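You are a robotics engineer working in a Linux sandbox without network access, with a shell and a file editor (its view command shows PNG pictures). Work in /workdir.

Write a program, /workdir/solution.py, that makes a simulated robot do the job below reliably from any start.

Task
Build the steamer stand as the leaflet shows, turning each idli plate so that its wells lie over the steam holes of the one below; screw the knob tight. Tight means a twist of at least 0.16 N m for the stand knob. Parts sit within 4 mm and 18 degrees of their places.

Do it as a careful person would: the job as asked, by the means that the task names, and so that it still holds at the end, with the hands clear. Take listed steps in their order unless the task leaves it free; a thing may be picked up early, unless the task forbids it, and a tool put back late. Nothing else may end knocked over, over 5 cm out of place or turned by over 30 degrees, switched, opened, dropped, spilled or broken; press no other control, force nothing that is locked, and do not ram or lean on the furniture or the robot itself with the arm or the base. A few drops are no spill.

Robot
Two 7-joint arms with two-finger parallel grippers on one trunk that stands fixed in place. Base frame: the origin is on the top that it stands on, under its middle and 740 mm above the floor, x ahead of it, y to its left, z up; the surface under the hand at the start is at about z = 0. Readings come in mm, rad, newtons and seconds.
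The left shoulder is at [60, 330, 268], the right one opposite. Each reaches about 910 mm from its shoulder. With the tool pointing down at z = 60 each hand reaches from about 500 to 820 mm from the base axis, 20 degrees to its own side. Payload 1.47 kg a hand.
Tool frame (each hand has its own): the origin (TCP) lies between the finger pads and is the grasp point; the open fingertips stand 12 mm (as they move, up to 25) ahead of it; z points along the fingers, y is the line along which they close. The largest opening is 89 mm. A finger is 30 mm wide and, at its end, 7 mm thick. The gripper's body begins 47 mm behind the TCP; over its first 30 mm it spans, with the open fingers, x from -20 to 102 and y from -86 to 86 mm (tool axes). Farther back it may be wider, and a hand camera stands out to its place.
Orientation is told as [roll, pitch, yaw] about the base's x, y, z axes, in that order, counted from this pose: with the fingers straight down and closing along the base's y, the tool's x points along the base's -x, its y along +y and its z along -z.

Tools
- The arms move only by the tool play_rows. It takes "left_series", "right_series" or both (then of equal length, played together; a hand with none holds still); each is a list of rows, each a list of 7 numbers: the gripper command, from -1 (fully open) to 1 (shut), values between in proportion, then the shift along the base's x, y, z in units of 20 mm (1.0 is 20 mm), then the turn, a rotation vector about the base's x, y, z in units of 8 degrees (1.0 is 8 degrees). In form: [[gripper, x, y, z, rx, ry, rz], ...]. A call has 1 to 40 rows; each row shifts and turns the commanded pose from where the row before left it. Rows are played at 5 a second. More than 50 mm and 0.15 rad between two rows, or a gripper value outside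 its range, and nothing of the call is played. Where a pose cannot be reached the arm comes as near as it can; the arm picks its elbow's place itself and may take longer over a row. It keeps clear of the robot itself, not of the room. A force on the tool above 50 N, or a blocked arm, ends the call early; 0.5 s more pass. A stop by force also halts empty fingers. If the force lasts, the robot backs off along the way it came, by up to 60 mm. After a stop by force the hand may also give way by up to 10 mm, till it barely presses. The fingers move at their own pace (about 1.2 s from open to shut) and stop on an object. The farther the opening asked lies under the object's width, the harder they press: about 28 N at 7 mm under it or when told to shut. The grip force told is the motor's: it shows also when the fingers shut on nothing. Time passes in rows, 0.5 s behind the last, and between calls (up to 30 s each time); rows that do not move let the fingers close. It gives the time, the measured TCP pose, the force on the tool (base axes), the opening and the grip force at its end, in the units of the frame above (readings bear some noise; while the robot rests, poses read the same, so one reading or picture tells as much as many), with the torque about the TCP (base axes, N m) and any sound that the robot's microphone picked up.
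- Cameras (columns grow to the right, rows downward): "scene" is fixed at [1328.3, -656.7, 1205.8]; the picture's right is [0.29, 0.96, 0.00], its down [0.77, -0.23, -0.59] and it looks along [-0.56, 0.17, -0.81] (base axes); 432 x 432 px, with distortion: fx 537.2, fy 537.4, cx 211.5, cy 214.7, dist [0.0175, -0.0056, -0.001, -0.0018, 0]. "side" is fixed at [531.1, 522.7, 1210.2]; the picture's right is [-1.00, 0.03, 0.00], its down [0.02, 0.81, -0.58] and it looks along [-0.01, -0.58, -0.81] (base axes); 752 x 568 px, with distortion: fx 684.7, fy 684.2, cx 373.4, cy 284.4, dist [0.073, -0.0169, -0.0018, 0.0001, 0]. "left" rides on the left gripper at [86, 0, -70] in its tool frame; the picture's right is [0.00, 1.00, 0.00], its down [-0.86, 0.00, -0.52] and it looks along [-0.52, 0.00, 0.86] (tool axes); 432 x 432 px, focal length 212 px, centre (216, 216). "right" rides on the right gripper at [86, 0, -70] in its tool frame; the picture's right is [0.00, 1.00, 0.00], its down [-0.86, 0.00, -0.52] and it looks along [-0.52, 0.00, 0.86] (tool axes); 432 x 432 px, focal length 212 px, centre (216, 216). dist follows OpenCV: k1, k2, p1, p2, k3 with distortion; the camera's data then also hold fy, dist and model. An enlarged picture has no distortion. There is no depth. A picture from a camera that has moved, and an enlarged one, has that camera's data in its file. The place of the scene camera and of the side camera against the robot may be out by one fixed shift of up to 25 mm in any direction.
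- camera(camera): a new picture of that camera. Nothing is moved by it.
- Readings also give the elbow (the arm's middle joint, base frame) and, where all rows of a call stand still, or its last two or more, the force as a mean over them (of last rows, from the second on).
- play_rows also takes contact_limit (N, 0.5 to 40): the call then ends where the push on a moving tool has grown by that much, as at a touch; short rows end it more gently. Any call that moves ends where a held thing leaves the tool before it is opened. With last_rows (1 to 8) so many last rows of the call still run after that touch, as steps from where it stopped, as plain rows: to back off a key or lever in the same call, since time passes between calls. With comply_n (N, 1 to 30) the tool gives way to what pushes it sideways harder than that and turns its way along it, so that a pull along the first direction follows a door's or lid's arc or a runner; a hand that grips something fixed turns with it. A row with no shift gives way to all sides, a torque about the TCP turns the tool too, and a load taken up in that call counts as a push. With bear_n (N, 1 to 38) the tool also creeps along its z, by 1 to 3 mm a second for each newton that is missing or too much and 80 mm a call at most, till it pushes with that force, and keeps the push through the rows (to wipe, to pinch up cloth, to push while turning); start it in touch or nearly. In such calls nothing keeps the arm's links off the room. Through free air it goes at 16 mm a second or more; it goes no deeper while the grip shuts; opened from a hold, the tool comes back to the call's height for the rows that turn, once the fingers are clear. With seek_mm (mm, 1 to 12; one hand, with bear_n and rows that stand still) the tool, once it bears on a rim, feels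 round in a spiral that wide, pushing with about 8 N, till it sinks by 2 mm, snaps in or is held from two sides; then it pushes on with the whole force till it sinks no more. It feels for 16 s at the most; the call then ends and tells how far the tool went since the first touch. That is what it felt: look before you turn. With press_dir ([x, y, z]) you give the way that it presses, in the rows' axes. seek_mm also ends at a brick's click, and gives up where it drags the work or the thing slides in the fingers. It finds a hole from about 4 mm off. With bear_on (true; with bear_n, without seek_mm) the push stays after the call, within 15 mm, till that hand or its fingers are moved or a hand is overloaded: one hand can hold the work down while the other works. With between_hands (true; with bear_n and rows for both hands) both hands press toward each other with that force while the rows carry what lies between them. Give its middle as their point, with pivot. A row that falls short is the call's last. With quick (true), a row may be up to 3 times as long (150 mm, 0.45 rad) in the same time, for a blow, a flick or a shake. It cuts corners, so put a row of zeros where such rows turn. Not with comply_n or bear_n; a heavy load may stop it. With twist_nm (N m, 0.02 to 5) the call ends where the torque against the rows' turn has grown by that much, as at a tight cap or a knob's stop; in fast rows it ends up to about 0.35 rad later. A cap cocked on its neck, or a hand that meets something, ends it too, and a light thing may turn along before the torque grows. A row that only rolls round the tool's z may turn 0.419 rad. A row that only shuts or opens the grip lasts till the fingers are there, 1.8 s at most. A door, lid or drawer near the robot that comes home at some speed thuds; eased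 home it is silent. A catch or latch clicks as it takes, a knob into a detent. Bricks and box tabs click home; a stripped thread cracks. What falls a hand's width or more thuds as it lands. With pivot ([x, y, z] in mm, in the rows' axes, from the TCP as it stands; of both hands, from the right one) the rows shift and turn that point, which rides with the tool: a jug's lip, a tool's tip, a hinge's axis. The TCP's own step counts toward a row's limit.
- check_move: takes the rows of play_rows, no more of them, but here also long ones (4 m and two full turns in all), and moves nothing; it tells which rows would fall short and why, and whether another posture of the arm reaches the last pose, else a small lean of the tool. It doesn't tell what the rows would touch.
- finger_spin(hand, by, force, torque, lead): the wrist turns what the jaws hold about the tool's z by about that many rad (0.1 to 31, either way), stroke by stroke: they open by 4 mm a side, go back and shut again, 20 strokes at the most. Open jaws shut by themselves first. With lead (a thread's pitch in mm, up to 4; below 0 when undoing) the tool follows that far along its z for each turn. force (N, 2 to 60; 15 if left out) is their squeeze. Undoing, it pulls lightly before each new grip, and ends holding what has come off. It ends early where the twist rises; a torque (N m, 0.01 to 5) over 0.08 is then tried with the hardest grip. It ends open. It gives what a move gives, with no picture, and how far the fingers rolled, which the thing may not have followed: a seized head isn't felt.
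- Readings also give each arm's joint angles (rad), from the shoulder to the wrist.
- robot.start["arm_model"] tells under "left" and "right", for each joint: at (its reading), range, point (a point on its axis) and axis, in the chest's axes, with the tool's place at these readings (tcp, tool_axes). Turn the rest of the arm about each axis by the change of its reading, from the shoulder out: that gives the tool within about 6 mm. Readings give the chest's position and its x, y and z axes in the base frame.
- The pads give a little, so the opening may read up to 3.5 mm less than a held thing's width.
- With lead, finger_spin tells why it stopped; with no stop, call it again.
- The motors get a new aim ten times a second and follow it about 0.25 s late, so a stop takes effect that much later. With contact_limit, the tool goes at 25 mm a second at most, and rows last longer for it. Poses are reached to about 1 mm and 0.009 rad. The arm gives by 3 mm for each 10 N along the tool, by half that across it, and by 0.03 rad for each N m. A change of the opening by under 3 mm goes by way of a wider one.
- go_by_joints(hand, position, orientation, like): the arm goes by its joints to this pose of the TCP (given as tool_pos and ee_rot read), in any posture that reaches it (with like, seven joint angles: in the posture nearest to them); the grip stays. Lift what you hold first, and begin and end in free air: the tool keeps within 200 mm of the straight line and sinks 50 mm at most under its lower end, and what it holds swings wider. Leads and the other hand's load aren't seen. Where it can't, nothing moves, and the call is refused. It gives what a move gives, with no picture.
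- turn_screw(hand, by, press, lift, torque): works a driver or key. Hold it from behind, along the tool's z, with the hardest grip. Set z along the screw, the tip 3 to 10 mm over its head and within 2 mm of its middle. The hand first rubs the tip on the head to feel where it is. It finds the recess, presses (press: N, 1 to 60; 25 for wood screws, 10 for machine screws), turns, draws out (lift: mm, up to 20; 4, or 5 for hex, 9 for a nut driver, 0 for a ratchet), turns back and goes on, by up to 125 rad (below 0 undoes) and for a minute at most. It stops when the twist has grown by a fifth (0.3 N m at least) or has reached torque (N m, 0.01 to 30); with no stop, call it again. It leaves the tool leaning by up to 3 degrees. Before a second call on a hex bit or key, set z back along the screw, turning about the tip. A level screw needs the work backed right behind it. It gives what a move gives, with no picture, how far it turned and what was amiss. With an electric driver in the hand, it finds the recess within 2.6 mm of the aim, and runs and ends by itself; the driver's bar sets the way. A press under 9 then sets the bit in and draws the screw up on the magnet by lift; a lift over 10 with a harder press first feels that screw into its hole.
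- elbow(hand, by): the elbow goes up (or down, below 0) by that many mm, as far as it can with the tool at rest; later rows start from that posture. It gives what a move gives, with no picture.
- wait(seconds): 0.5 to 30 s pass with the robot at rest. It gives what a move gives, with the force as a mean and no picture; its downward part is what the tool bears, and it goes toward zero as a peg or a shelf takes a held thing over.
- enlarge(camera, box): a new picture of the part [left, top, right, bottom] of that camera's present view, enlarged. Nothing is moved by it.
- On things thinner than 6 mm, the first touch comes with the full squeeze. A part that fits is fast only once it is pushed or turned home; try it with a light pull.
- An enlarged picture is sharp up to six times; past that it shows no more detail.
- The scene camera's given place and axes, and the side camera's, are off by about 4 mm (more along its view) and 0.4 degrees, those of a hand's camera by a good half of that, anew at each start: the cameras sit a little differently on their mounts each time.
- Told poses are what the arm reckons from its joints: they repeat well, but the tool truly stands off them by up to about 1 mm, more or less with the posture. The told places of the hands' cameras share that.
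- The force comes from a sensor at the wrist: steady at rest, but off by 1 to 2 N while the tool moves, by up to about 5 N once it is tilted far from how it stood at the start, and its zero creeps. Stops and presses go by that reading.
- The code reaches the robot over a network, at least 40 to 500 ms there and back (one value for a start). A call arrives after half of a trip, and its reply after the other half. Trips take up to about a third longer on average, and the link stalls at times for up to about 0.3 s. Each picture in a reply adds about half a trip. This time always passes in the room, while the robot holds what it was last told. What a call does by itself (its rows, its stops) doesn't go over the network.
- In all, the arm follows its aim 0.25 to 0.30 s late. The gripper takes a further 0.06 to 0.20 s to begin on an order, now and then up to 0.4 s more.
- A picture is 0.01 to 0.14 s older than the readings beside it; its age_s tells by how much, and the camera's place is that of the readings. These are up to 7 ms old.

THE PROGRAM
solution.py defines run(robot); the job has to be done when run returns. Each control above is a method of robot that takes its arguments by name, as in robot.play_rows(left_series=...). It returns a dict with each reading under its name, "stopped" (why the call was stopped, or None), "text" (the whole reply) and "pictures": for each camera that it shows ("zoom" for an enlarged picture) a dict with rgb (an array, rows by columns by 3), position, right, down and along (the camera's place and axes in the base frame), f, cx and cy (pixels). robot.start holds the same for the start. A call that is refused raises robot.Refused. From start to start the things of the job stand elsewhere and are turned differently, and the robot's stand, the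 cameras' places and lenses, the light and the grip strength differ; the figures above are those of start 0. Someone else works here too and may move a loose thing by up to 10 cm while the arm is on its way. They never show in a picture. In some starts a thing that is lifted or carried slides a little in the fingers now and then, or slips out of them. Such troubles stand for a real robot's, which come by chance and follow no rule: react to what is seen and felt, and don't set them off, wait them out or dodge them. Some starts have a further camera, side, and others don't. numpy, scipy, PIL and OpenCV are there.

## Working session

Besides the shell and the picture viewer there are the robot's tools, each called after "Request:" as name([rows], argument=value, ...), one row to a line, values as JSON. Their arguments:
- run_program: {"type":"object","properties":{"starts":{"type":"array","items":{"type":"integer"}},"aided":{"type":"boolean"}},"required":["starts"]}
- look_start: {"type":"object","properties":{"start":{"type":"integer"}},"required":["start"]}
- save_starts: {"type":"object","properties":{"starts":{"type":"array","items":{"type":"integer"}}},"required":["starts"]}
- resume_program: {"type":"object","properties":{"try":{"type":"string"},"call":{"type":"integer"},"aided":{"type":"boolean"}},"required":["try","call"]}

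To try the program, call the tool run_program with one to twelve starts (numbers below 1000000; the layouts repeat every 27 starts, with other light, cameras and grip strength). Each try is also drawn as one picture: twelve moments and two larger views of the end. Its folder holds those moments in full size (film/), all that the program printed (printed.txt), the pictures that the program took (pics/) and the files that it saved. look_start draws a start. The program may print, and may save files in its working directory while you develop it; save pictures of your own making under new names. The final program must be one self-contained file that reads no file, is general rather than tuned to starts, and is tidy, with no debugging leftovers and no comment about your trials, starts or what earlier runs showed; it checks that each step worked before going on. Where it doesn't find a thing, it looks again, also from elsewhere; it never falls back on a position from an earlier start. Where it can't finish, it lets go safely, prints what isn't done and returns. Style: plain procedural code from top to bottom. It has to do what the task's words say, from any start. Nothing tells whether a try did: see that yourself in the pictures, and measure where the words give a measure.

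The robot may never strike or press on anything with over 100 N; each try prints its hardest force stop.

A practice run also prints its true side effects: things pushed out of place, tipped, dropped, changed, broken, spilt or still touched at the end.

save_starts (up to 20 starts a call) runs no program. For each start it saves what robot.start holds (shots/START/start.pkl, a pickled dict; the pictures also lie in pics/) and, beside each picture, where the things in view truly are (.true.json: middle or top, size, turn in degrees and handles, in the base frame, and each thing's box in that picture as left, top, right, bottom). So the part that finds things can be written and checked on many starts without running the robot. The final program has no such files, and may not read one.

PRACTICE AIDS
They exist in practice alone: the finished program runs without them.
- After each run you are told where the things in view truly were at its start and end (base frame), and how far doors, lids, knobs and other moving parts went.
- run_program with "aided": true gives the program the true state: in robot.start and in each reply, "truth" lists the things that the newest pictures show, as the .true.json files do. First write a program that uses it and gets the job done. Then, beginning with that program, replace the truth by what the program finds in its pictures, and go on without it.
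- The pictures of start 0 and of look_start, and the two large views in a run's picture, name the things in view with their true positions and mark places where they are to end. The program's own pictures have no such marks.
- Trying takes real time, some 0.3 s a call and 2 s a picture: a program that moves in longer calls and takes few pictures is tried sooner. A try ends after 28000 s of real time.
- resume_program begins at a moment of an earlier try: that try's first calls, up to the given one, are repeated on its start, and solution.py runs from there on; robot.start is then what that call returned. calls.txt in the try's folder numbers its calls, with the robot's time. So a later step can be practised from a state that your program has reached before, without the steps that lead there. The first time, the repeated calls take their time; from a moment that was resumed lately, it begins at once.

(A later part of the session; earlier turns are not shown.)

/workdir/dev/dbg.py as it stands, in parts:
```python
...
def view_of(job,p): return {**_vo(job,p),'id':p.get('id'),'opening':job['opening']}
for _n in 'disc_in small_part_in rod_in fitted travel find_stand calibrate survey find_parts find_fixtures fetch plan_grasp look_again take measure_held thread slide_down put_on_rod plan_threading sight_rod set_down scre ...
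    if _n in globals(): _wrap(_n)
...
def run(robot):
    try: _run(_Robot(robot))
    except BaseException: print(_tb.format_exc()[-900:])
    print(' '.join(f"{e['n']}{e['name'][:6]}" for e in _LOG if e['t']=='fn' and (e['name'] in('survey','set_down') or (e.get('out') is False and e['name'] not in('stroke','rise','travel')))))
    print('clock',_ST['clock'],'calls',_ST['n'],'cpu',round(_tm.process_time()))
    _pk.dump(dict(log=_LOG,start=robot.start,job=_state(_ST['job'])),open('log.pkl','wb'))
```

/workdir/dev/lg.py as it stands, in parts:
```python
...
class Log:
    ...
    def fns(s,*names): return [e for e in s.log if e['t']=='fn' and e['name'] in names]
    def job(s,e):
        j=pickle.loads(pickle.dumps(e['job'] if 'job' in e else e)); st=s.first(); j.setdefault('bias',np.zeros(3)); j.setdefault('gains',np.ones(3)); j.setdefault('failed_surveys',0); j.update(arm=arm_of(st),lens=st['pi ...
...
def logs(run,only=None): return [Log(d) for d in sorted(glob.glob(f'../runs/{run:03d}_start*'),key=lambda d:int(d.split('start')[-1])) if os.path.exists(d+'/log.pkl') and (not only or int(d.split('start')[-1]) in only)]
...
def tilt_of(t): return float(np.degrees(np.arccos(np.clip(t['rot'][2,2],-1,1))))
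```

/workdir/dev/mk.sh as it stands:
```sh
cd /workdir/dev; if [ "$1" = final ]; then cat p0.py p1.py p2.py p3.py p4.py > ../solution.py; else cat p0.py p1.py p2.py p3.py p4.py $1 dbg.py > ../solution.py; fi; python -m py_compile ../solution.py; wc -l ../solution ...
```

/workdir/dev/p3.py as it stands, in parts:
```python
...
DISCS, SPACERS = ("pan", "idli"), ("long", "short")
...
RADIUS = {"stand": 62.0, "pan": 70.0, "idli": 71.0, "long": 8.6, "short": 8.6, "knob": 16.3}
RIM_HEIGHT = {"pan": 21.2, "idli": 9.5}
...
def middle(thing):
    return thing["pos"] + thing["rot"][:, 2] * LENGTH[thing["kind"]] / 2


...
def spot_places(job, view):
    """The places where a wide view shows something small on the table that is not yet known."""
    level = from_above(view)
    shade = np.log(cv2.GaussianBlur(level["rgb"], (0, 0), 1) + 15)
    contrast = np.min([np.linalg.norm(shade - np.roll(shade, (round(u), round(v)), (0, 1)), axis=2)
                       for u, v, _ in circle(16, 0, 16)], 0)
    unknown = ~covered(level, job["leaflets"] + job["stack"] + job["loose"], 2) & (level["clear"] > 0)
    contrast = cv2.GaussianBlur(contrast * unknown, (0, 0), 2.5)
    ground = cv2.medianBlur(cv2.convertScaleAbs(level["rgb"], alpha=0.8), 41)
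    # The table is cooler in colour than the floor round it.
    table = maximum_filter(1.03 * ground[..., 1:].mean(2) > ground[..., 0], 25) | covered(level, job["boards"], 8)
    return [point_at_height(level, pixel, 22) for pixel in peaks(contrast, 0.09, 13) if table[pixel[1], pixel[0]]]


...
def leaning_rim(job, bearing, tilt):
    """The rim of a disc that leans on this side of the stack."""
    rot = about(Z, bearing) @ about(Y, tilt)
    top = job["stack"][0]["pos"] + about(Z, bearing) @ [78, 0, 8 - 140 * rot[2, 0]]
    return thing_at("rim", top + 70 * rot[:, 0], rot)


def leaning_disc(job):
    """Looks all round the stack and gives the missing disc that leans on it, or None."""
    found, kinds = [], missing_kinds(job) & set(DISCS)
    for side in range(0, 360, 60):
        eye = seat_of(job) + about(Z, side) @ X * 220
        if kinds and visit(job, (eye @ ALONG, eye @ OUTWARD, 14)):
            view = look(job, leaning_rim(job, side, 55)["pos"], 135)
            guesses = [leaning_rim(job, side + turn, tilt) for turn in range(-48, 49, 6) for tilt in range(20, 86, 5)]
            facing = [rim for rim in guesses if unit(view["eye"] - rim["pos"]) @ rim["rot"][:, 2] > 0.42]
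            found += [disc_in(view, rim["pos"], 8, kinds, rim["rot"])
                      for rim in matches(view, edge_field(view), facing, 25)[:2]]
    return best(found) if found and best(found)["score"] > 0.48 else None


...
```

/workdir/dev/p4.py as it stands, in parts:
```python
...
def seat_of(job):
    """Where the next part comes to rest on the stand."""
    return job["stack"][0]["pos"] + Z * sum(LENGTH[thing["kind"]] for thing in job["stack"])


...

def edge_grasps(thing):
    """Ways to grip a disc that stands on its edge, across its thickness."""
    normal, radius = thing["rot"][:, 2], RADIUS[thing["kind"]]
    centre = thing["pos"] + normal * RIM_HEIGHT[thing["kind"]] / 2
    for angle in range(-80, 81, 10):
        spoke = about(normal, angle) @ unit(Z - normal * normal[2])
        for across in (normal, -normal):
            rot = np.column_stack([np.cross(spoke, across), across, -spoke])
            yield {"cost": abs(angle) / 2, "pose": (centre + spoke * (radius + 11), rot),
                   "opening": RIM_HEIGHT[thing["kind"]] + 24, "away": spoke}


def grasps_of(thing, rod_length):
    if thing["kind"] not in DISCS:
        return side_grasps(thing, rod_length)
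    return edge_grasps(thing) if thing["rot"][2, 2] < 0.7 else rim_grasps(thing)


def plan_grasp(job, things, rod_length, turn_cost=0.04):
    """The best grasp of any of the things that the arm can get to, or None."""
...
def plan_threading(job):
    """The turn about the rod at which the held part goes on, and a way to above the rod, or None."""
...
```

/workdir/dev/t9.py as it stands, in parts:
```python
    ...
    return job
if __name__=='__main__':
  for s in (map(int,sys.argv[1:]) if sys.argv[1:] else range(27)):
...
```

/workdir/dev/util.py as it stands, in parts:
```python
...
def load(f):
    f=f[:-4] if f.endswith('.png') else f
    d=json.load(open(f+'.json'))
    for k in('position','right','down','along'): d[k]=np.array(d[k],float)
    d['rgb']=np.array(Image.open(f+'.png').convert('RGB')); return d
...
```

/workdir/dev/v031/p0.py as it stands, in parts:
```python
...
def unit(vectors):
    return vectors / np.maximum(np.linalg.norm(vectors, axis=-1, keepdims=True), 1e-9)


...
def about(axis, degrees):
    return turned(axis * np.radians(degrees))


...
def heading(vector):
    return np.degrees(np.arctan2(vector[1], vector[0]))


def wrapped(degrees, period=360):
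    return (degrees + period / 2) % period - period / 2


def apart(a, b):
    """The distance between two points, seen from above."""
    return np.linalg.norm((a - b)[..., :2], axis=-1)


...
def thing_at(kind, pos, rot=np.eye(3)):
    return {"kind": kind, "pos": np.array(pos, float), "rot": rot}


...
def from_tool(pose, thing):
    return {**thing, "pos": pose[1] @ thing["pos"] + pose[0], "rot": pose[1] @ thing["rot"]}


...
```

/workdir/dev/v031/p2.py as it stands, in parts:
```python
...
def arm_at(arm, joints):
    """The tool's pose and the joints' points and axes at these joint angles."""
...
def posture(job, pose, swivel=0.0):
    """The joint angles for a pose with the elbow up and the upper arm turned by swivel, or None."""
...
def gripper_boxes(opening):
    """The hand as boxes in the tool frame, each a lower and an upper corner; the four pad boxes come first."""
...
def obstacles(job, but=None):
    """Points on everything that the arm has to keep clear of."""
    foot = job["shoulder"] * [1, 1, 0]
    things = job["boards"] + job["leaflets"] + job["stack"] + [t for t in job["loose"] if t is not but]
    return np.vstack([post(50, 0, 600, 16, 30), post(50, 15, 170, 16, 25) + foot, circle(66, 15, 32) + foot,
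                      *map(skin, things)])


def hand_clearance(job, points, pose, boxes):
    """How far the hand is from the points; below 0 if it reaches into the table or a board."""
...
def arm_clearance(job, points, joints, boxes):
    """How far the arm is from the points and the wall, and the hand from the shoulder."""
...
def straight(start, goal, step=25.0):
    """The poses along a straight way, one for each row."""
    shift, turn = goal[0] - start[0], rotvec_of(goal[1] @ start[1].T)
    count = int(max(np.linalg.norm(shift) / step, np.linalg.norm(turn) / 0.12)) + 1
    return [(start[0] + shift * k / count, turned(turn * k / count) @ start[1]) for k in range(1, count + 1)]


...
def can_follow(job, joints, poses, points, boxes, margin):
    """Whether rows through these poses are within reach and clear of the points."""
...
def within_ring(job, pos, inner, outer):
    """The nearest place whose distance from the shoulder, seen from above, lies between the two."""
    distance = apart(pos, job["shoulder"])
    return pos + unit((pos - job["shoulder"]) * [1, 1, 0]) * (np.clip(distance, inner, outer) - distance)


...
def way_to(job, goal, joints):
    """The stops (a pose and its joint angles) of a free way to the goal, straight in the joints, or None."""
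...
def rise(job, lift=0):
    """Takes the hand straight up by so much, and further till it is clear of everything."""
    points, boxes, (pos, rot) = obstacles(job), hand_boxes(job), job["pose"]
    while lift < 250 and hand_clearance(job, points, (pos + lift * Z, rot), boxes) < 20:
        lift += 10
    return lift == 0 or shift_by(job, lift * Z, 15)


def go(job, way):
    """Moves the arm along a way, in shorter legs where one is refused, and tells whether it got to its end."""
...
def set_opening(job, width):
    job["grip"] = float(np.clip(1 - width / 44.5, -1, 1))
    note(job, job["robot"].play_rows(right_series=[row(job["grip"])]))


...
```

```bash
cd /workdir/dev && cat > t61.py <<'E'
from lg import *
def getjob(L,e,start):
    st=pickle.load(open(f'../shots/{start}/start.pkl','rb')); L._f=st; return L.job(e)
if __name__=='__main__':
  L=logs(34)[0]; e=L.fns('plan_grasp')[-1]; job=getjob(L,e,225); disc=job['loose'][-1]
  n0=L.fns('leaning_disc')[0]['n']
  print([(x['n'],round(x['out']['score'],2),x['out']['pos'].round().tolist(),round(tilt_of(x['out']))) for x in L.fns('disc_in') if x['n']>n0])
  print(job['leaflets'][0]['pos'],[b['pos'] for b in job['boards']],job['stack'][0]['pos'])
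  pts=obstacles(job,but=disc)
  for g in edge_grasps(disc):
    pos,rot=g['pose']; boxes=gripper_boxes(g['opening']); gap=hand_clearance(job,pts,(pos,rot),boxes)
    near=pos+30*g['away'],rot; hover=within_ring(job,near[0]+75*Z,310,900),rot
    js=[posture(job,hover,s) for s in(0,.7,-.7)]
    poses=straight(hover,near)+straight(near,(pos,rot))
    print(g['cost']*2,pos.round(),'z',rot[:,2].round(2),'xz',rot[2,0].round(2),'gap',round(gap,1),[None if j is None else (round(arm_clearance(job,pts,j,boxes)),can_follow(job,j,poses,pts,boxes,2.5),bool(way_to(job,hover,j))) for j in js] if gap>2.5 else '')
E
python t61.py
```

```text
[(93, np.float64(0.18), [578.0, -344.0, 67.0], 71), (93, np.float64(0.19), [575.0, -352.0, 70.0], 77), (95, np.float64(0.3), [489.0, -252.0, 71.0], 90), (95, np.float64(0.33), [521.0, -280.0, 71.0], 96), (97, np.float64(0.31), [456.0, -266.0, 70.0], 86), (97, np.float64(0.26), [446.0, -249.0, 70.0], 95), (100, np.float64(0.75), [470.0, -396.0, 65.0], 71), (100, np.float64(0.75), [470.0, -396.0, 65.0], 71), (102, np.float64(0.78), [469.0, -396.0, 63.0], 72), (102, np.float64(0.78), [469.0, -396.0, 64.0], 72)]
[ 385.3  -485.05    0.  ] [array([ 728.41, -466.08,   -0.  ]), array([314.67, -78.12,  -0.  ])] [ 487.85 -300.12    0.11]
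80.0 [ 550. -405.   79.] z [-0.98  0.06 -0.16] xz -0.94 gap -1.0 
80.0 [ 550. -405.   79.] z [-0.98  0.06 -0.16] xz 0.94 gap 17.1 [None, None, None]
70.0 [ 546. -401.   92.] z [-0.95  0.   -0.32] xz -0.89 gap -1.0 
70.0 [ 546. -401.   92.] z [-0.95  0.   -0.32] xz 0.89 gap 13.4 [None, None, None]
60.0 [ 541. -396.  104.] z [-0.88 -0.05 -0.47] xz -0.82 gap 1.8 
60.0 [ 541. -396.  104.] z [-0.88 -0.05 -0.47] xz 0.82 gap 1.8 
50.0 [ 533. -391.  115.] z [-0.78 -0.11 -0.61] xz -0.73 gap 0.0 
50.0 [ 533. -391.  115.] z [-0.78 -0.11 -0.61] xz 0.73 gap 0.0 
40.0 [ 523. -387.  125.] z [-0.67 -0.16 -0.73] xz -0.61 gap 0.0 
40.0 [ 523. -387.  125.] z [-0.67 -0.16 -0.73] xz 0.61 gap 0.0 
30.0 [ 512. -383.  133.] z [-0.53 -0.21 -0.82] xz -0.47 gap 0.0 
30.0 [ 512. -383.  133.] z [-0.53 -0.21 -0.82] xz 0.47 gap 0.0 
20.0 [ 499. -380.  138.] z [-0.37 -0.25 -0.89] xz -0.32 gap 0.0 
20.0 [ 499. -380.  138.] z [-0.37 -0.25 -0.89] xz 0.32 gap 0.0 
10.0 [ 486. -377.  142.] z [-0.21 -0.29 -0.94] xz -0.16 gap 0.0 
10.0 [ 486. -377.  142.] z [-0.21 -0.29 -0.94] xz 0.16 gap 0.0 
0.0 [ 472. -375.  143.] z [-0.04 -0.31 -0.95] xz -0.0 gap 0.0 
0.0 [ 472. -375.  143.] z [-0.04 -0.31 -0.95] xz 0.0 gap 0.0 
10.0 [ 458. -374.  142.] z [ 0.14 -0.33 -0.94] xz 0.16 gap 0.0 
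10.0 [ 458. -374.  142.] z [ 0.14 -0.33 -0.94] xz -0.16 gap 0.0 
20.0 [ 444. -373.  138.] z [ 0.3  -0.33 -0.89] xz 0.32 gap 0.0 
20.0 [ 444. -373.  138.] z [ 0.3  -0.33 -0.89] xz -0.32 gap 0.0 
30.0 [ 431. -373.  133.] z [ 0.46 -0.33 -0.82] xz 0.47 gap 0.0 
30.0 [ 431. -373.  133.] z [ 0.46 -0.33 -0.82] xz -0.47 gap 0.0 
40.0 [ 419. -375.  125.] z [ 0.61 -0.31 -0.73] xz 0.61 gap 0.0 
40.0 [ 419. -375.  125.] z [ 0.61 -0.31 -0.73] xz -0.61 gap 0.0 
50.0 [ 408. -376.  115.] z [ 0.74 -0.29 -0.61] xz 0.73 gap 5.9 [None, None, None]
50.0 [ 408. -376.  115.] z [ 0.74 -0.29 -0.61] xz -0.73 gap 5.9 [None, None, None]
60.0 [ 400. -379.  104.] z [ 0.84 -0.26 -0.47] xz 0.82 gap 12.6 [None, None, None]
60.0 [ 400. -379.  104.] z [ 0.84 -0.26 -0.47] xz -0.82 gap 9.0 [None, None, None]
70.0 [ 393. -382.   92.] z [ 0.92 -0.22 -0.32] xz 0.89 gap 0.0 
70.0 [ 393. -382.   92.] z [ 0.92 -0.22 -0.32] xz -0.89 gap 0.0 
80.0 [ 389. -386.   79.] z [ 0.97 -0.17 -0.16] xz 0.94 gap 0.0 
80.0 [ 389. -386.   79.] z [ 0.97 -0.17 -0.16] xz -0.94 gap -1.0 
```

```bash
cd /workdir/dev && python - <<'E'
s=open('p4.py').read()
a=s.index('def edge_grasps'); b=s.index('def grasps_of')
s=s[:a]+'''def edge_grasps(thing):
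    """Ways to grip a disc that stands on its edge across its thickness, preferably between a plate's wells."""
    kind, normal = thing["kind"], thing["rot"][:, 2]
    centre, up = thing["pos"] + normal * RIM_HEIGHT[kind] / 2, unit(Z - normal * normal[2])
    for angle in range(-100, 101, 10):
        spoke = about(normal, angle) @ up
        bulge = (kind == "idli") * max(0, 35 - abs(wrapped(heading(spoke @ thing["rot"]), 120)))
        for skew in range(-70, 71, 10):
            away = about(normal, skew) @ spoke
            pos = centre + spoke * (RADIUS[kind] - 3 + abs(skew) / 15) + 15 * away
            for across in (normal, -normal):
                yield {"cost": bulge + abs(skew) / 4 - 30 * away[2], "opening": RIM_HEIGHT[kind] + 24, "away": away,
                       "pose": (pos, np.column_stack([np.cross(away, across), across, -away]))}


'''+s[b:]
open('p4.py','w').write(s)
E
cat > t62.py <<'E'
from t61 import *
import time
L=logs(34)[0]; e=L.fns('plan_grasp')[-1]; job=getjob(L,e,225); disc=job['loose'][-1]
def show(d,j):
    t=time.time(); g=plan_grasp(j,[d],0)
    return ('-' if g is None else f"{np.degrees(np.arccos(-g['pose'][1][2,2])):.0f}")+f"({time.time()-t:.0f}s)"
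g=plan_grasp(job,[disc],0); print(g and (g['pose'][0].round(),g['pose'][1].round(2),g['cost'],len(g['way'])))
job['loose']=[]
for tilt in (30,42,50,60,72):
    out=[]
    for b in range(0,360,30):
        r=leaning_rim(job,b,tilt); r['pos'][2]=abs(r['pos'][2]); d=thing_at('idli',r['pos']-9.5*r['rot'][:,2]+about(Z,b)@X*6,r['rot']@about(Z,b))
        out.append(show(d,{**job,'loose':[d]}))
    print(tilt,d['pos'].round(),*out)
E
python t62.py
```

```text
(array([ 548., -402.,   88.]), array([[ 0.74, -0.11, -0.67],
       [-0.29, -0.94, -0.16],
       [-0.61,  0.31, -0.73]]), np.float64(63.57648610280714), 1)
30 [ 609. -370.   35.] 30(0s) 30(0s) 30(0s) 30(0s) 30(0s) 30(0s) 23(0s) 30(0s) 30(0s) 30(0s) 30(0s) 30(0s)
42 [ 600. -365.   48.] -(0s) 37(0s) 42(0s) 42(0s) 42(0s) 42(0s) -(0s) 42(0s) 42(0s) 42(0s) 42(0s) 35(0s)
50 [ 593. -361.   56.] 48(0s) 54(0s) 67(0s) 54(0s) 54(0s) 67(0s) 67(0s) 67(0s) 48(0s) 54(0s) 54(0s) 67(0s)
60 [ 584. -356.   64.] 48(0s) 48(0s) 48(0s) 48(0s) 48(0s) 64(0s) 64(0s) 48(0s) 48(0s) 41(0s) 48(0s) 48(0s)
72 [ 572. -348.   72.] 35(0s) 43(0s) 43(0s) 35(0s) 35(0s) 43(0s) 43(0s) 43(0s) 35(0s) 35(0s) 43(0s) 43(0s)
```

```bash
cd /workdir/dev && sh mk.sh rs.py
```

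```text
1689 ../solution.py
```

Request:
resume_program(try="031_start225", call=290)

```text
start 225: the program ran to its end; ended at 590 s after 184 calls; force stops 0; side effects: none; picture: runs/035_start225/film.png
truly, at the start (base frame, mm): steamer stand middle [488.0, -297.0, 107.0], turned -153.0 degrees; dhokla pan middle [890.0, -514.0, 23.0], turned -52.0 degrees; short spacer middle [759.0, -399.0, 19.0], turned 162.0 degrees; dhokla pan middle [739.0, -663.0, 23.0], turned -75.0 degrees; long spacer middle [552.0, -192.0, 13.0], turned -65.0 degrees; idli plate middle [600.0, -502.0, 24.0], turned -173.0 degrees; long spacer middle [697.0, -168.0, 13.0], turned 153.0 degrees; idli plate middle [263.0, -196.0, 24.0], turned -52.0 degrees; long spacer middle [525.0, -81.0, 25.0], turned -43.0 degrees; idli plate middle [159.0, -53.0, 24.0], turned -138.0 degrees; long spacer middle [621.0, -163.0, 13.0], turned 5.0 degrees; idli plate middle [375.0, 50.0, 24.0], turned 127.0 degrees; short spacer middle [649.0, -250.0, 7.0], turned 143.0 degrees; stand knob middle [740.0, -219.0, 13.0], turned 27.0 degrees; steamer stand leaflet middle [323.0, -556.0, 133.0], turned 139.0 degrees; plate board middle [314.0, -78.0, 6.0], turned 130.0 degrees
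truly, at the end (base frame, mm): steamer stand middle [487.0, -299.0, 107.0], turned -154.0 degrees; dhokla pan middle [488.0, -300.0, 61.0], turned -57.0 degrees; short spacer middle [759.0, -399.0, 19.0], turned 162.0 degrees; dhokla pan middle [487.0, -300.0, 25.0], turned -75.0 degrees; idli plate middle [488.0, -299.0, 98.0], turned -179.0 degrees; long spacer middle [697.0, -168.0, 13.0], turned 153.0 degrees; idli plate middle [263.0, -196.0, 24.0], turned -52.0 degrees; long spacer middle [488.0, -299.0, 142.0], turned -40.0 degrees; idli plate middle [318.0, 29.0, 24.0], turned -172.0 degrees; idli plate middle [487.0, -300.0, 126.0], turned 125.0 degrees; stand knob middle [740.0, -219.0, 13.0], turned 27.0 degrees; pan board middle [728.0, -464.0, 6.0], turned 136.0 degrees
True True True
[('long', [699.0, -169.0, -0.0], np.float64(1.0)), ('knob', [742.0, -219.0, -0.0], np.float64(1.0)), ('idli', [264.0, -196.0, 24.0], np.float64(1.0)), ('idli', [319.0, 29.0, 25.0], np.float64(1.0)), ('short', [759.0, -401.0, 12.0], np.float64(1.0))]
33survey 128measur 128set_do 143survey
clock 589.8 calls 184 cpu 45
```

View /workdir/runs/035_start225/film.png

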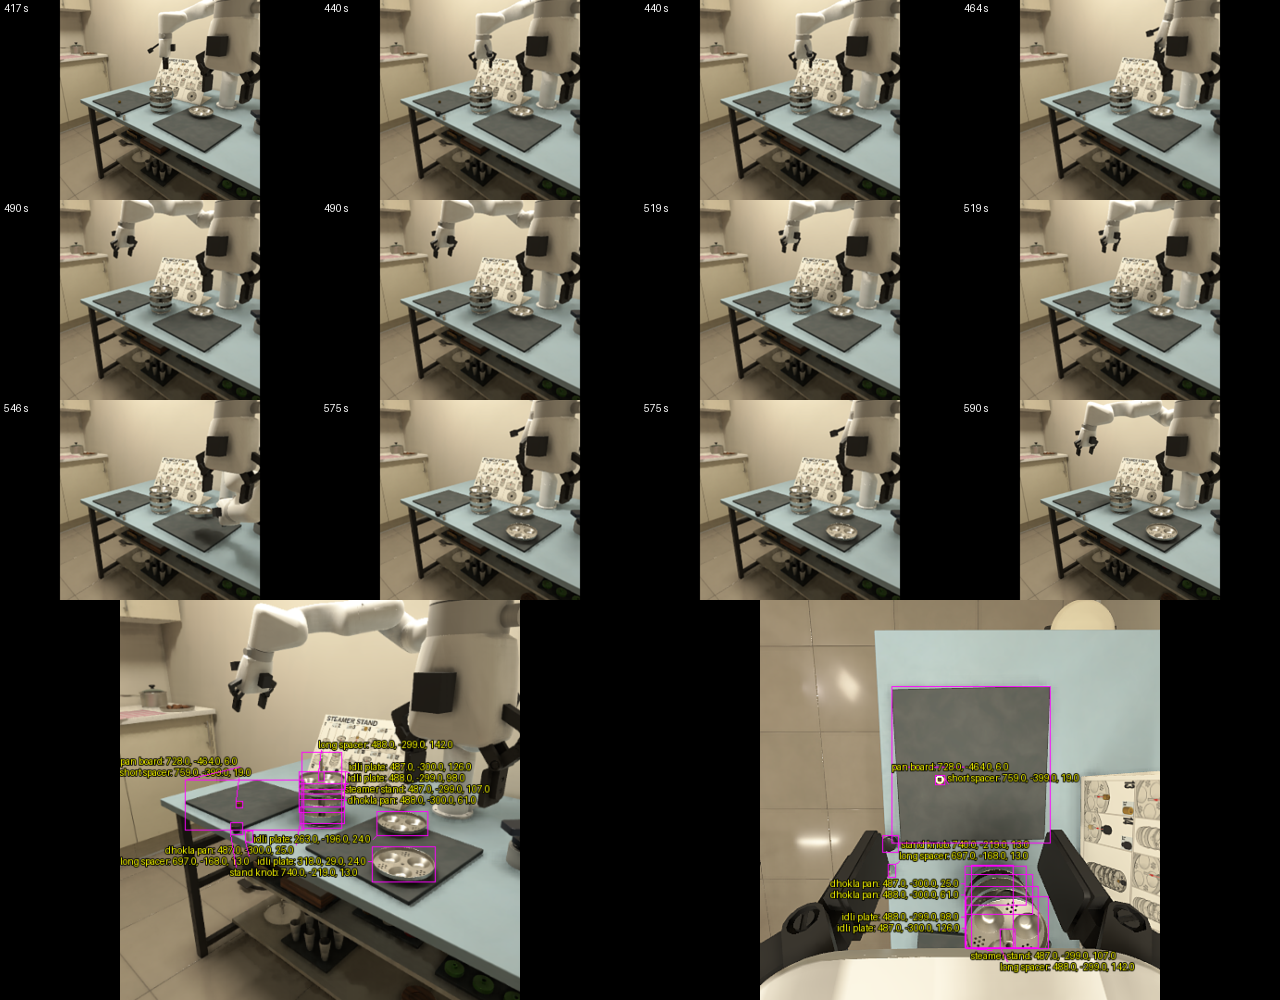

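```bash
cd /workdir/dev && python tr.py 35 225 118 142
```

```text
118 enlarge
  118 disc_in idli (470.2,-395.3,65.1) tilt 71 s0.75 
  118 disc_in idli (470.1,-395.4,65.7) tilt 71 s0.76 
119 519s go_b  (550.3,-444.3,351.5) F(0.3,0.1,0.5) o 88.8 
120 enlarge
  120 disc_in idli (468.8,-395.4,62.8) tilt 72 s0.78 
  120 disc_in idli (469.2,-395.7,63.9) tilt 72 s0.78 
  120 lay_flat True 
  120 plan_grasp idli (468.8,-395.4,62.8) cost 62 open 34 lean 27 
121 522s play 1 (551.3,-443.1,351.7) F(0.3,0.0,0.4) o 33.2 
122 527s go_b  (384.4,-372.5,191.5) F(0.2,0.1,0.5) o 33.2 
  122 take True 
123 528s play 5 (384.6,-372.9,115.9) F(0.1,0.2,0.3) o 33.2 
124 531s play 9 contact=6 (393.2,-383.2,89.7) F(0.5,-0.2,0.6) o 33.2 
125 532s play 1 (393.3,-383.2,89.6) F(0.1,0.2,0.3) o 11.6 
126 534s play 7 contact=6 (388.3,-407.8,99.5) F(0.2,-0.1,-0.3) o 11.6 
  126 rise True 
127 536s play 5 (388.7,-408.4,144.7) F(0.1,0.2,-0.5) o 11.6 
128 538s play 4 (379.0,-397.1,191.8) F(0.4,-0.2,-0.3) o 11.6 
  128 measure_held False 
  128 set_down None 
129 539s go_b  (379.0,-396.5,262.1) F(0.2,0.0,-0.5) o 11.6 
130 540s go_b  (379.2,-396.4,331.3) F(0.0,0.2,-0.3) o 11.6 
131 541s go_b  (403.3,-165.8,380.2) F(0.1,0.6,-1.1) o 11.6 
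132 544s go_b  (262.0,65.9,400.2) F(0.1,-0.1,-0.8) o 11.6 
133 546s go_b  (261.9,66.5,140.1) F(-0.2,-0.2,0.3) o 11.6 
134 550s play 15 contact=5 (260.5,66.9,74.2) F(-0.1,0.1,0.1) o 11.6 
135 552s play 9 contact=2.5 (260.2,66.7,70.6) F(-0.5,-0.1,0.1) o 11.6 stopped in row 7 (right hand): the force on the tool changed
  135 let_go None 
136 553s play 1 (260.3,66.9,70.9) F(-0.8,-0.2,0.8) o 24.0 
  136 rise True 
137 555s play 7 (260.2,67.0,150.8) F(-0.5,0.0,1.2) o 24.0 
  137 rise True 
138 557s play 1 (260.2,67.0,150.6) F(-0.4,0.0,0.8) T 0.07 j7 -1.88 o 88.8 
  138 find_stand True 
139 560s go_b  (440.1,-58.6,250.3) F(-0.2,0.2,0.9) T 0.04 j7 -0.394 o 88.8 
140 562s go_b  (504.3,-264.9,351.0) F(-0.1,0.4,0.4) o 88.8 
141 camera
142 enlarge
  142 rod_in tip (487.8,-299.9,0.1) tilt 0 s0.88 
```

```bash
cd /workdir/dev && cat > inj.py <<'E'

# ======== practice only: lets parts fall on the way to the rod
_put=put_on_rod; _lr=look_round; _INJ={}
def put_on_rod(job):
    if not _INJ:
        rng=np.random.default_rng(int(job["lens"]["rgb"].sum())%100000)
        _INJ.update(rng=rng,todo={int(rng.choice([3,5,7])),int(rng.choice([9,11])),int(rng.choice([10,12,13]))},lr={})
    n=len(job["stack"]); rng=_INJ["rng"]
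    if n not in _INJ["todo"]: return _put(job)
    _INJ["todo"].remove(n)
    spin,way=plan_threading(job); track=[job["joints"]]+[s[1] for s in way]
    samples=[(i,j) for i in range(len(way)) for j in np.linspace(track[i],track[i+1],30)[1:]]
    dist=np.array([apart(middle(from_tool(arm_at(job["arm"],j)[:2],job["held"])),seat_of(job)) for i,j in samples])
    pool=np.nonzero(dist<150)[0] if job["held"]["kind"] in DISCS else np.arange(len(samples))
    k=rng.choice(pool); i,j=samples[k]
    go(job,way[:i]+[(arm_at(job["arm"],j)[:2],j)])
    print("DROP",n,job["held"]["kind"],"call",_ST["n"],"dist",round(dist[k]),"at",middle(from_tool(job["pose"],job["held"])).round())
    set_opening(job,job["opening"]+14); job["held"]=None; rise(job)
def look_round(job):
    n=len(job["stack"]); c=_INJ.setdefault("lr",{}) if _INJ else {}; c[n]=c.get(n,0)+1
    if c[n]>3: raise SystemExit("gave up at %d"%n)
    _lr(job)
E
sed -i 's/print(_tb.format_exc()\[-900:\])/print(_tb.format_exc()[-400:])/' dbg.py; sh mk.sh inj.py
```

```text
1696 ../solution.py
```

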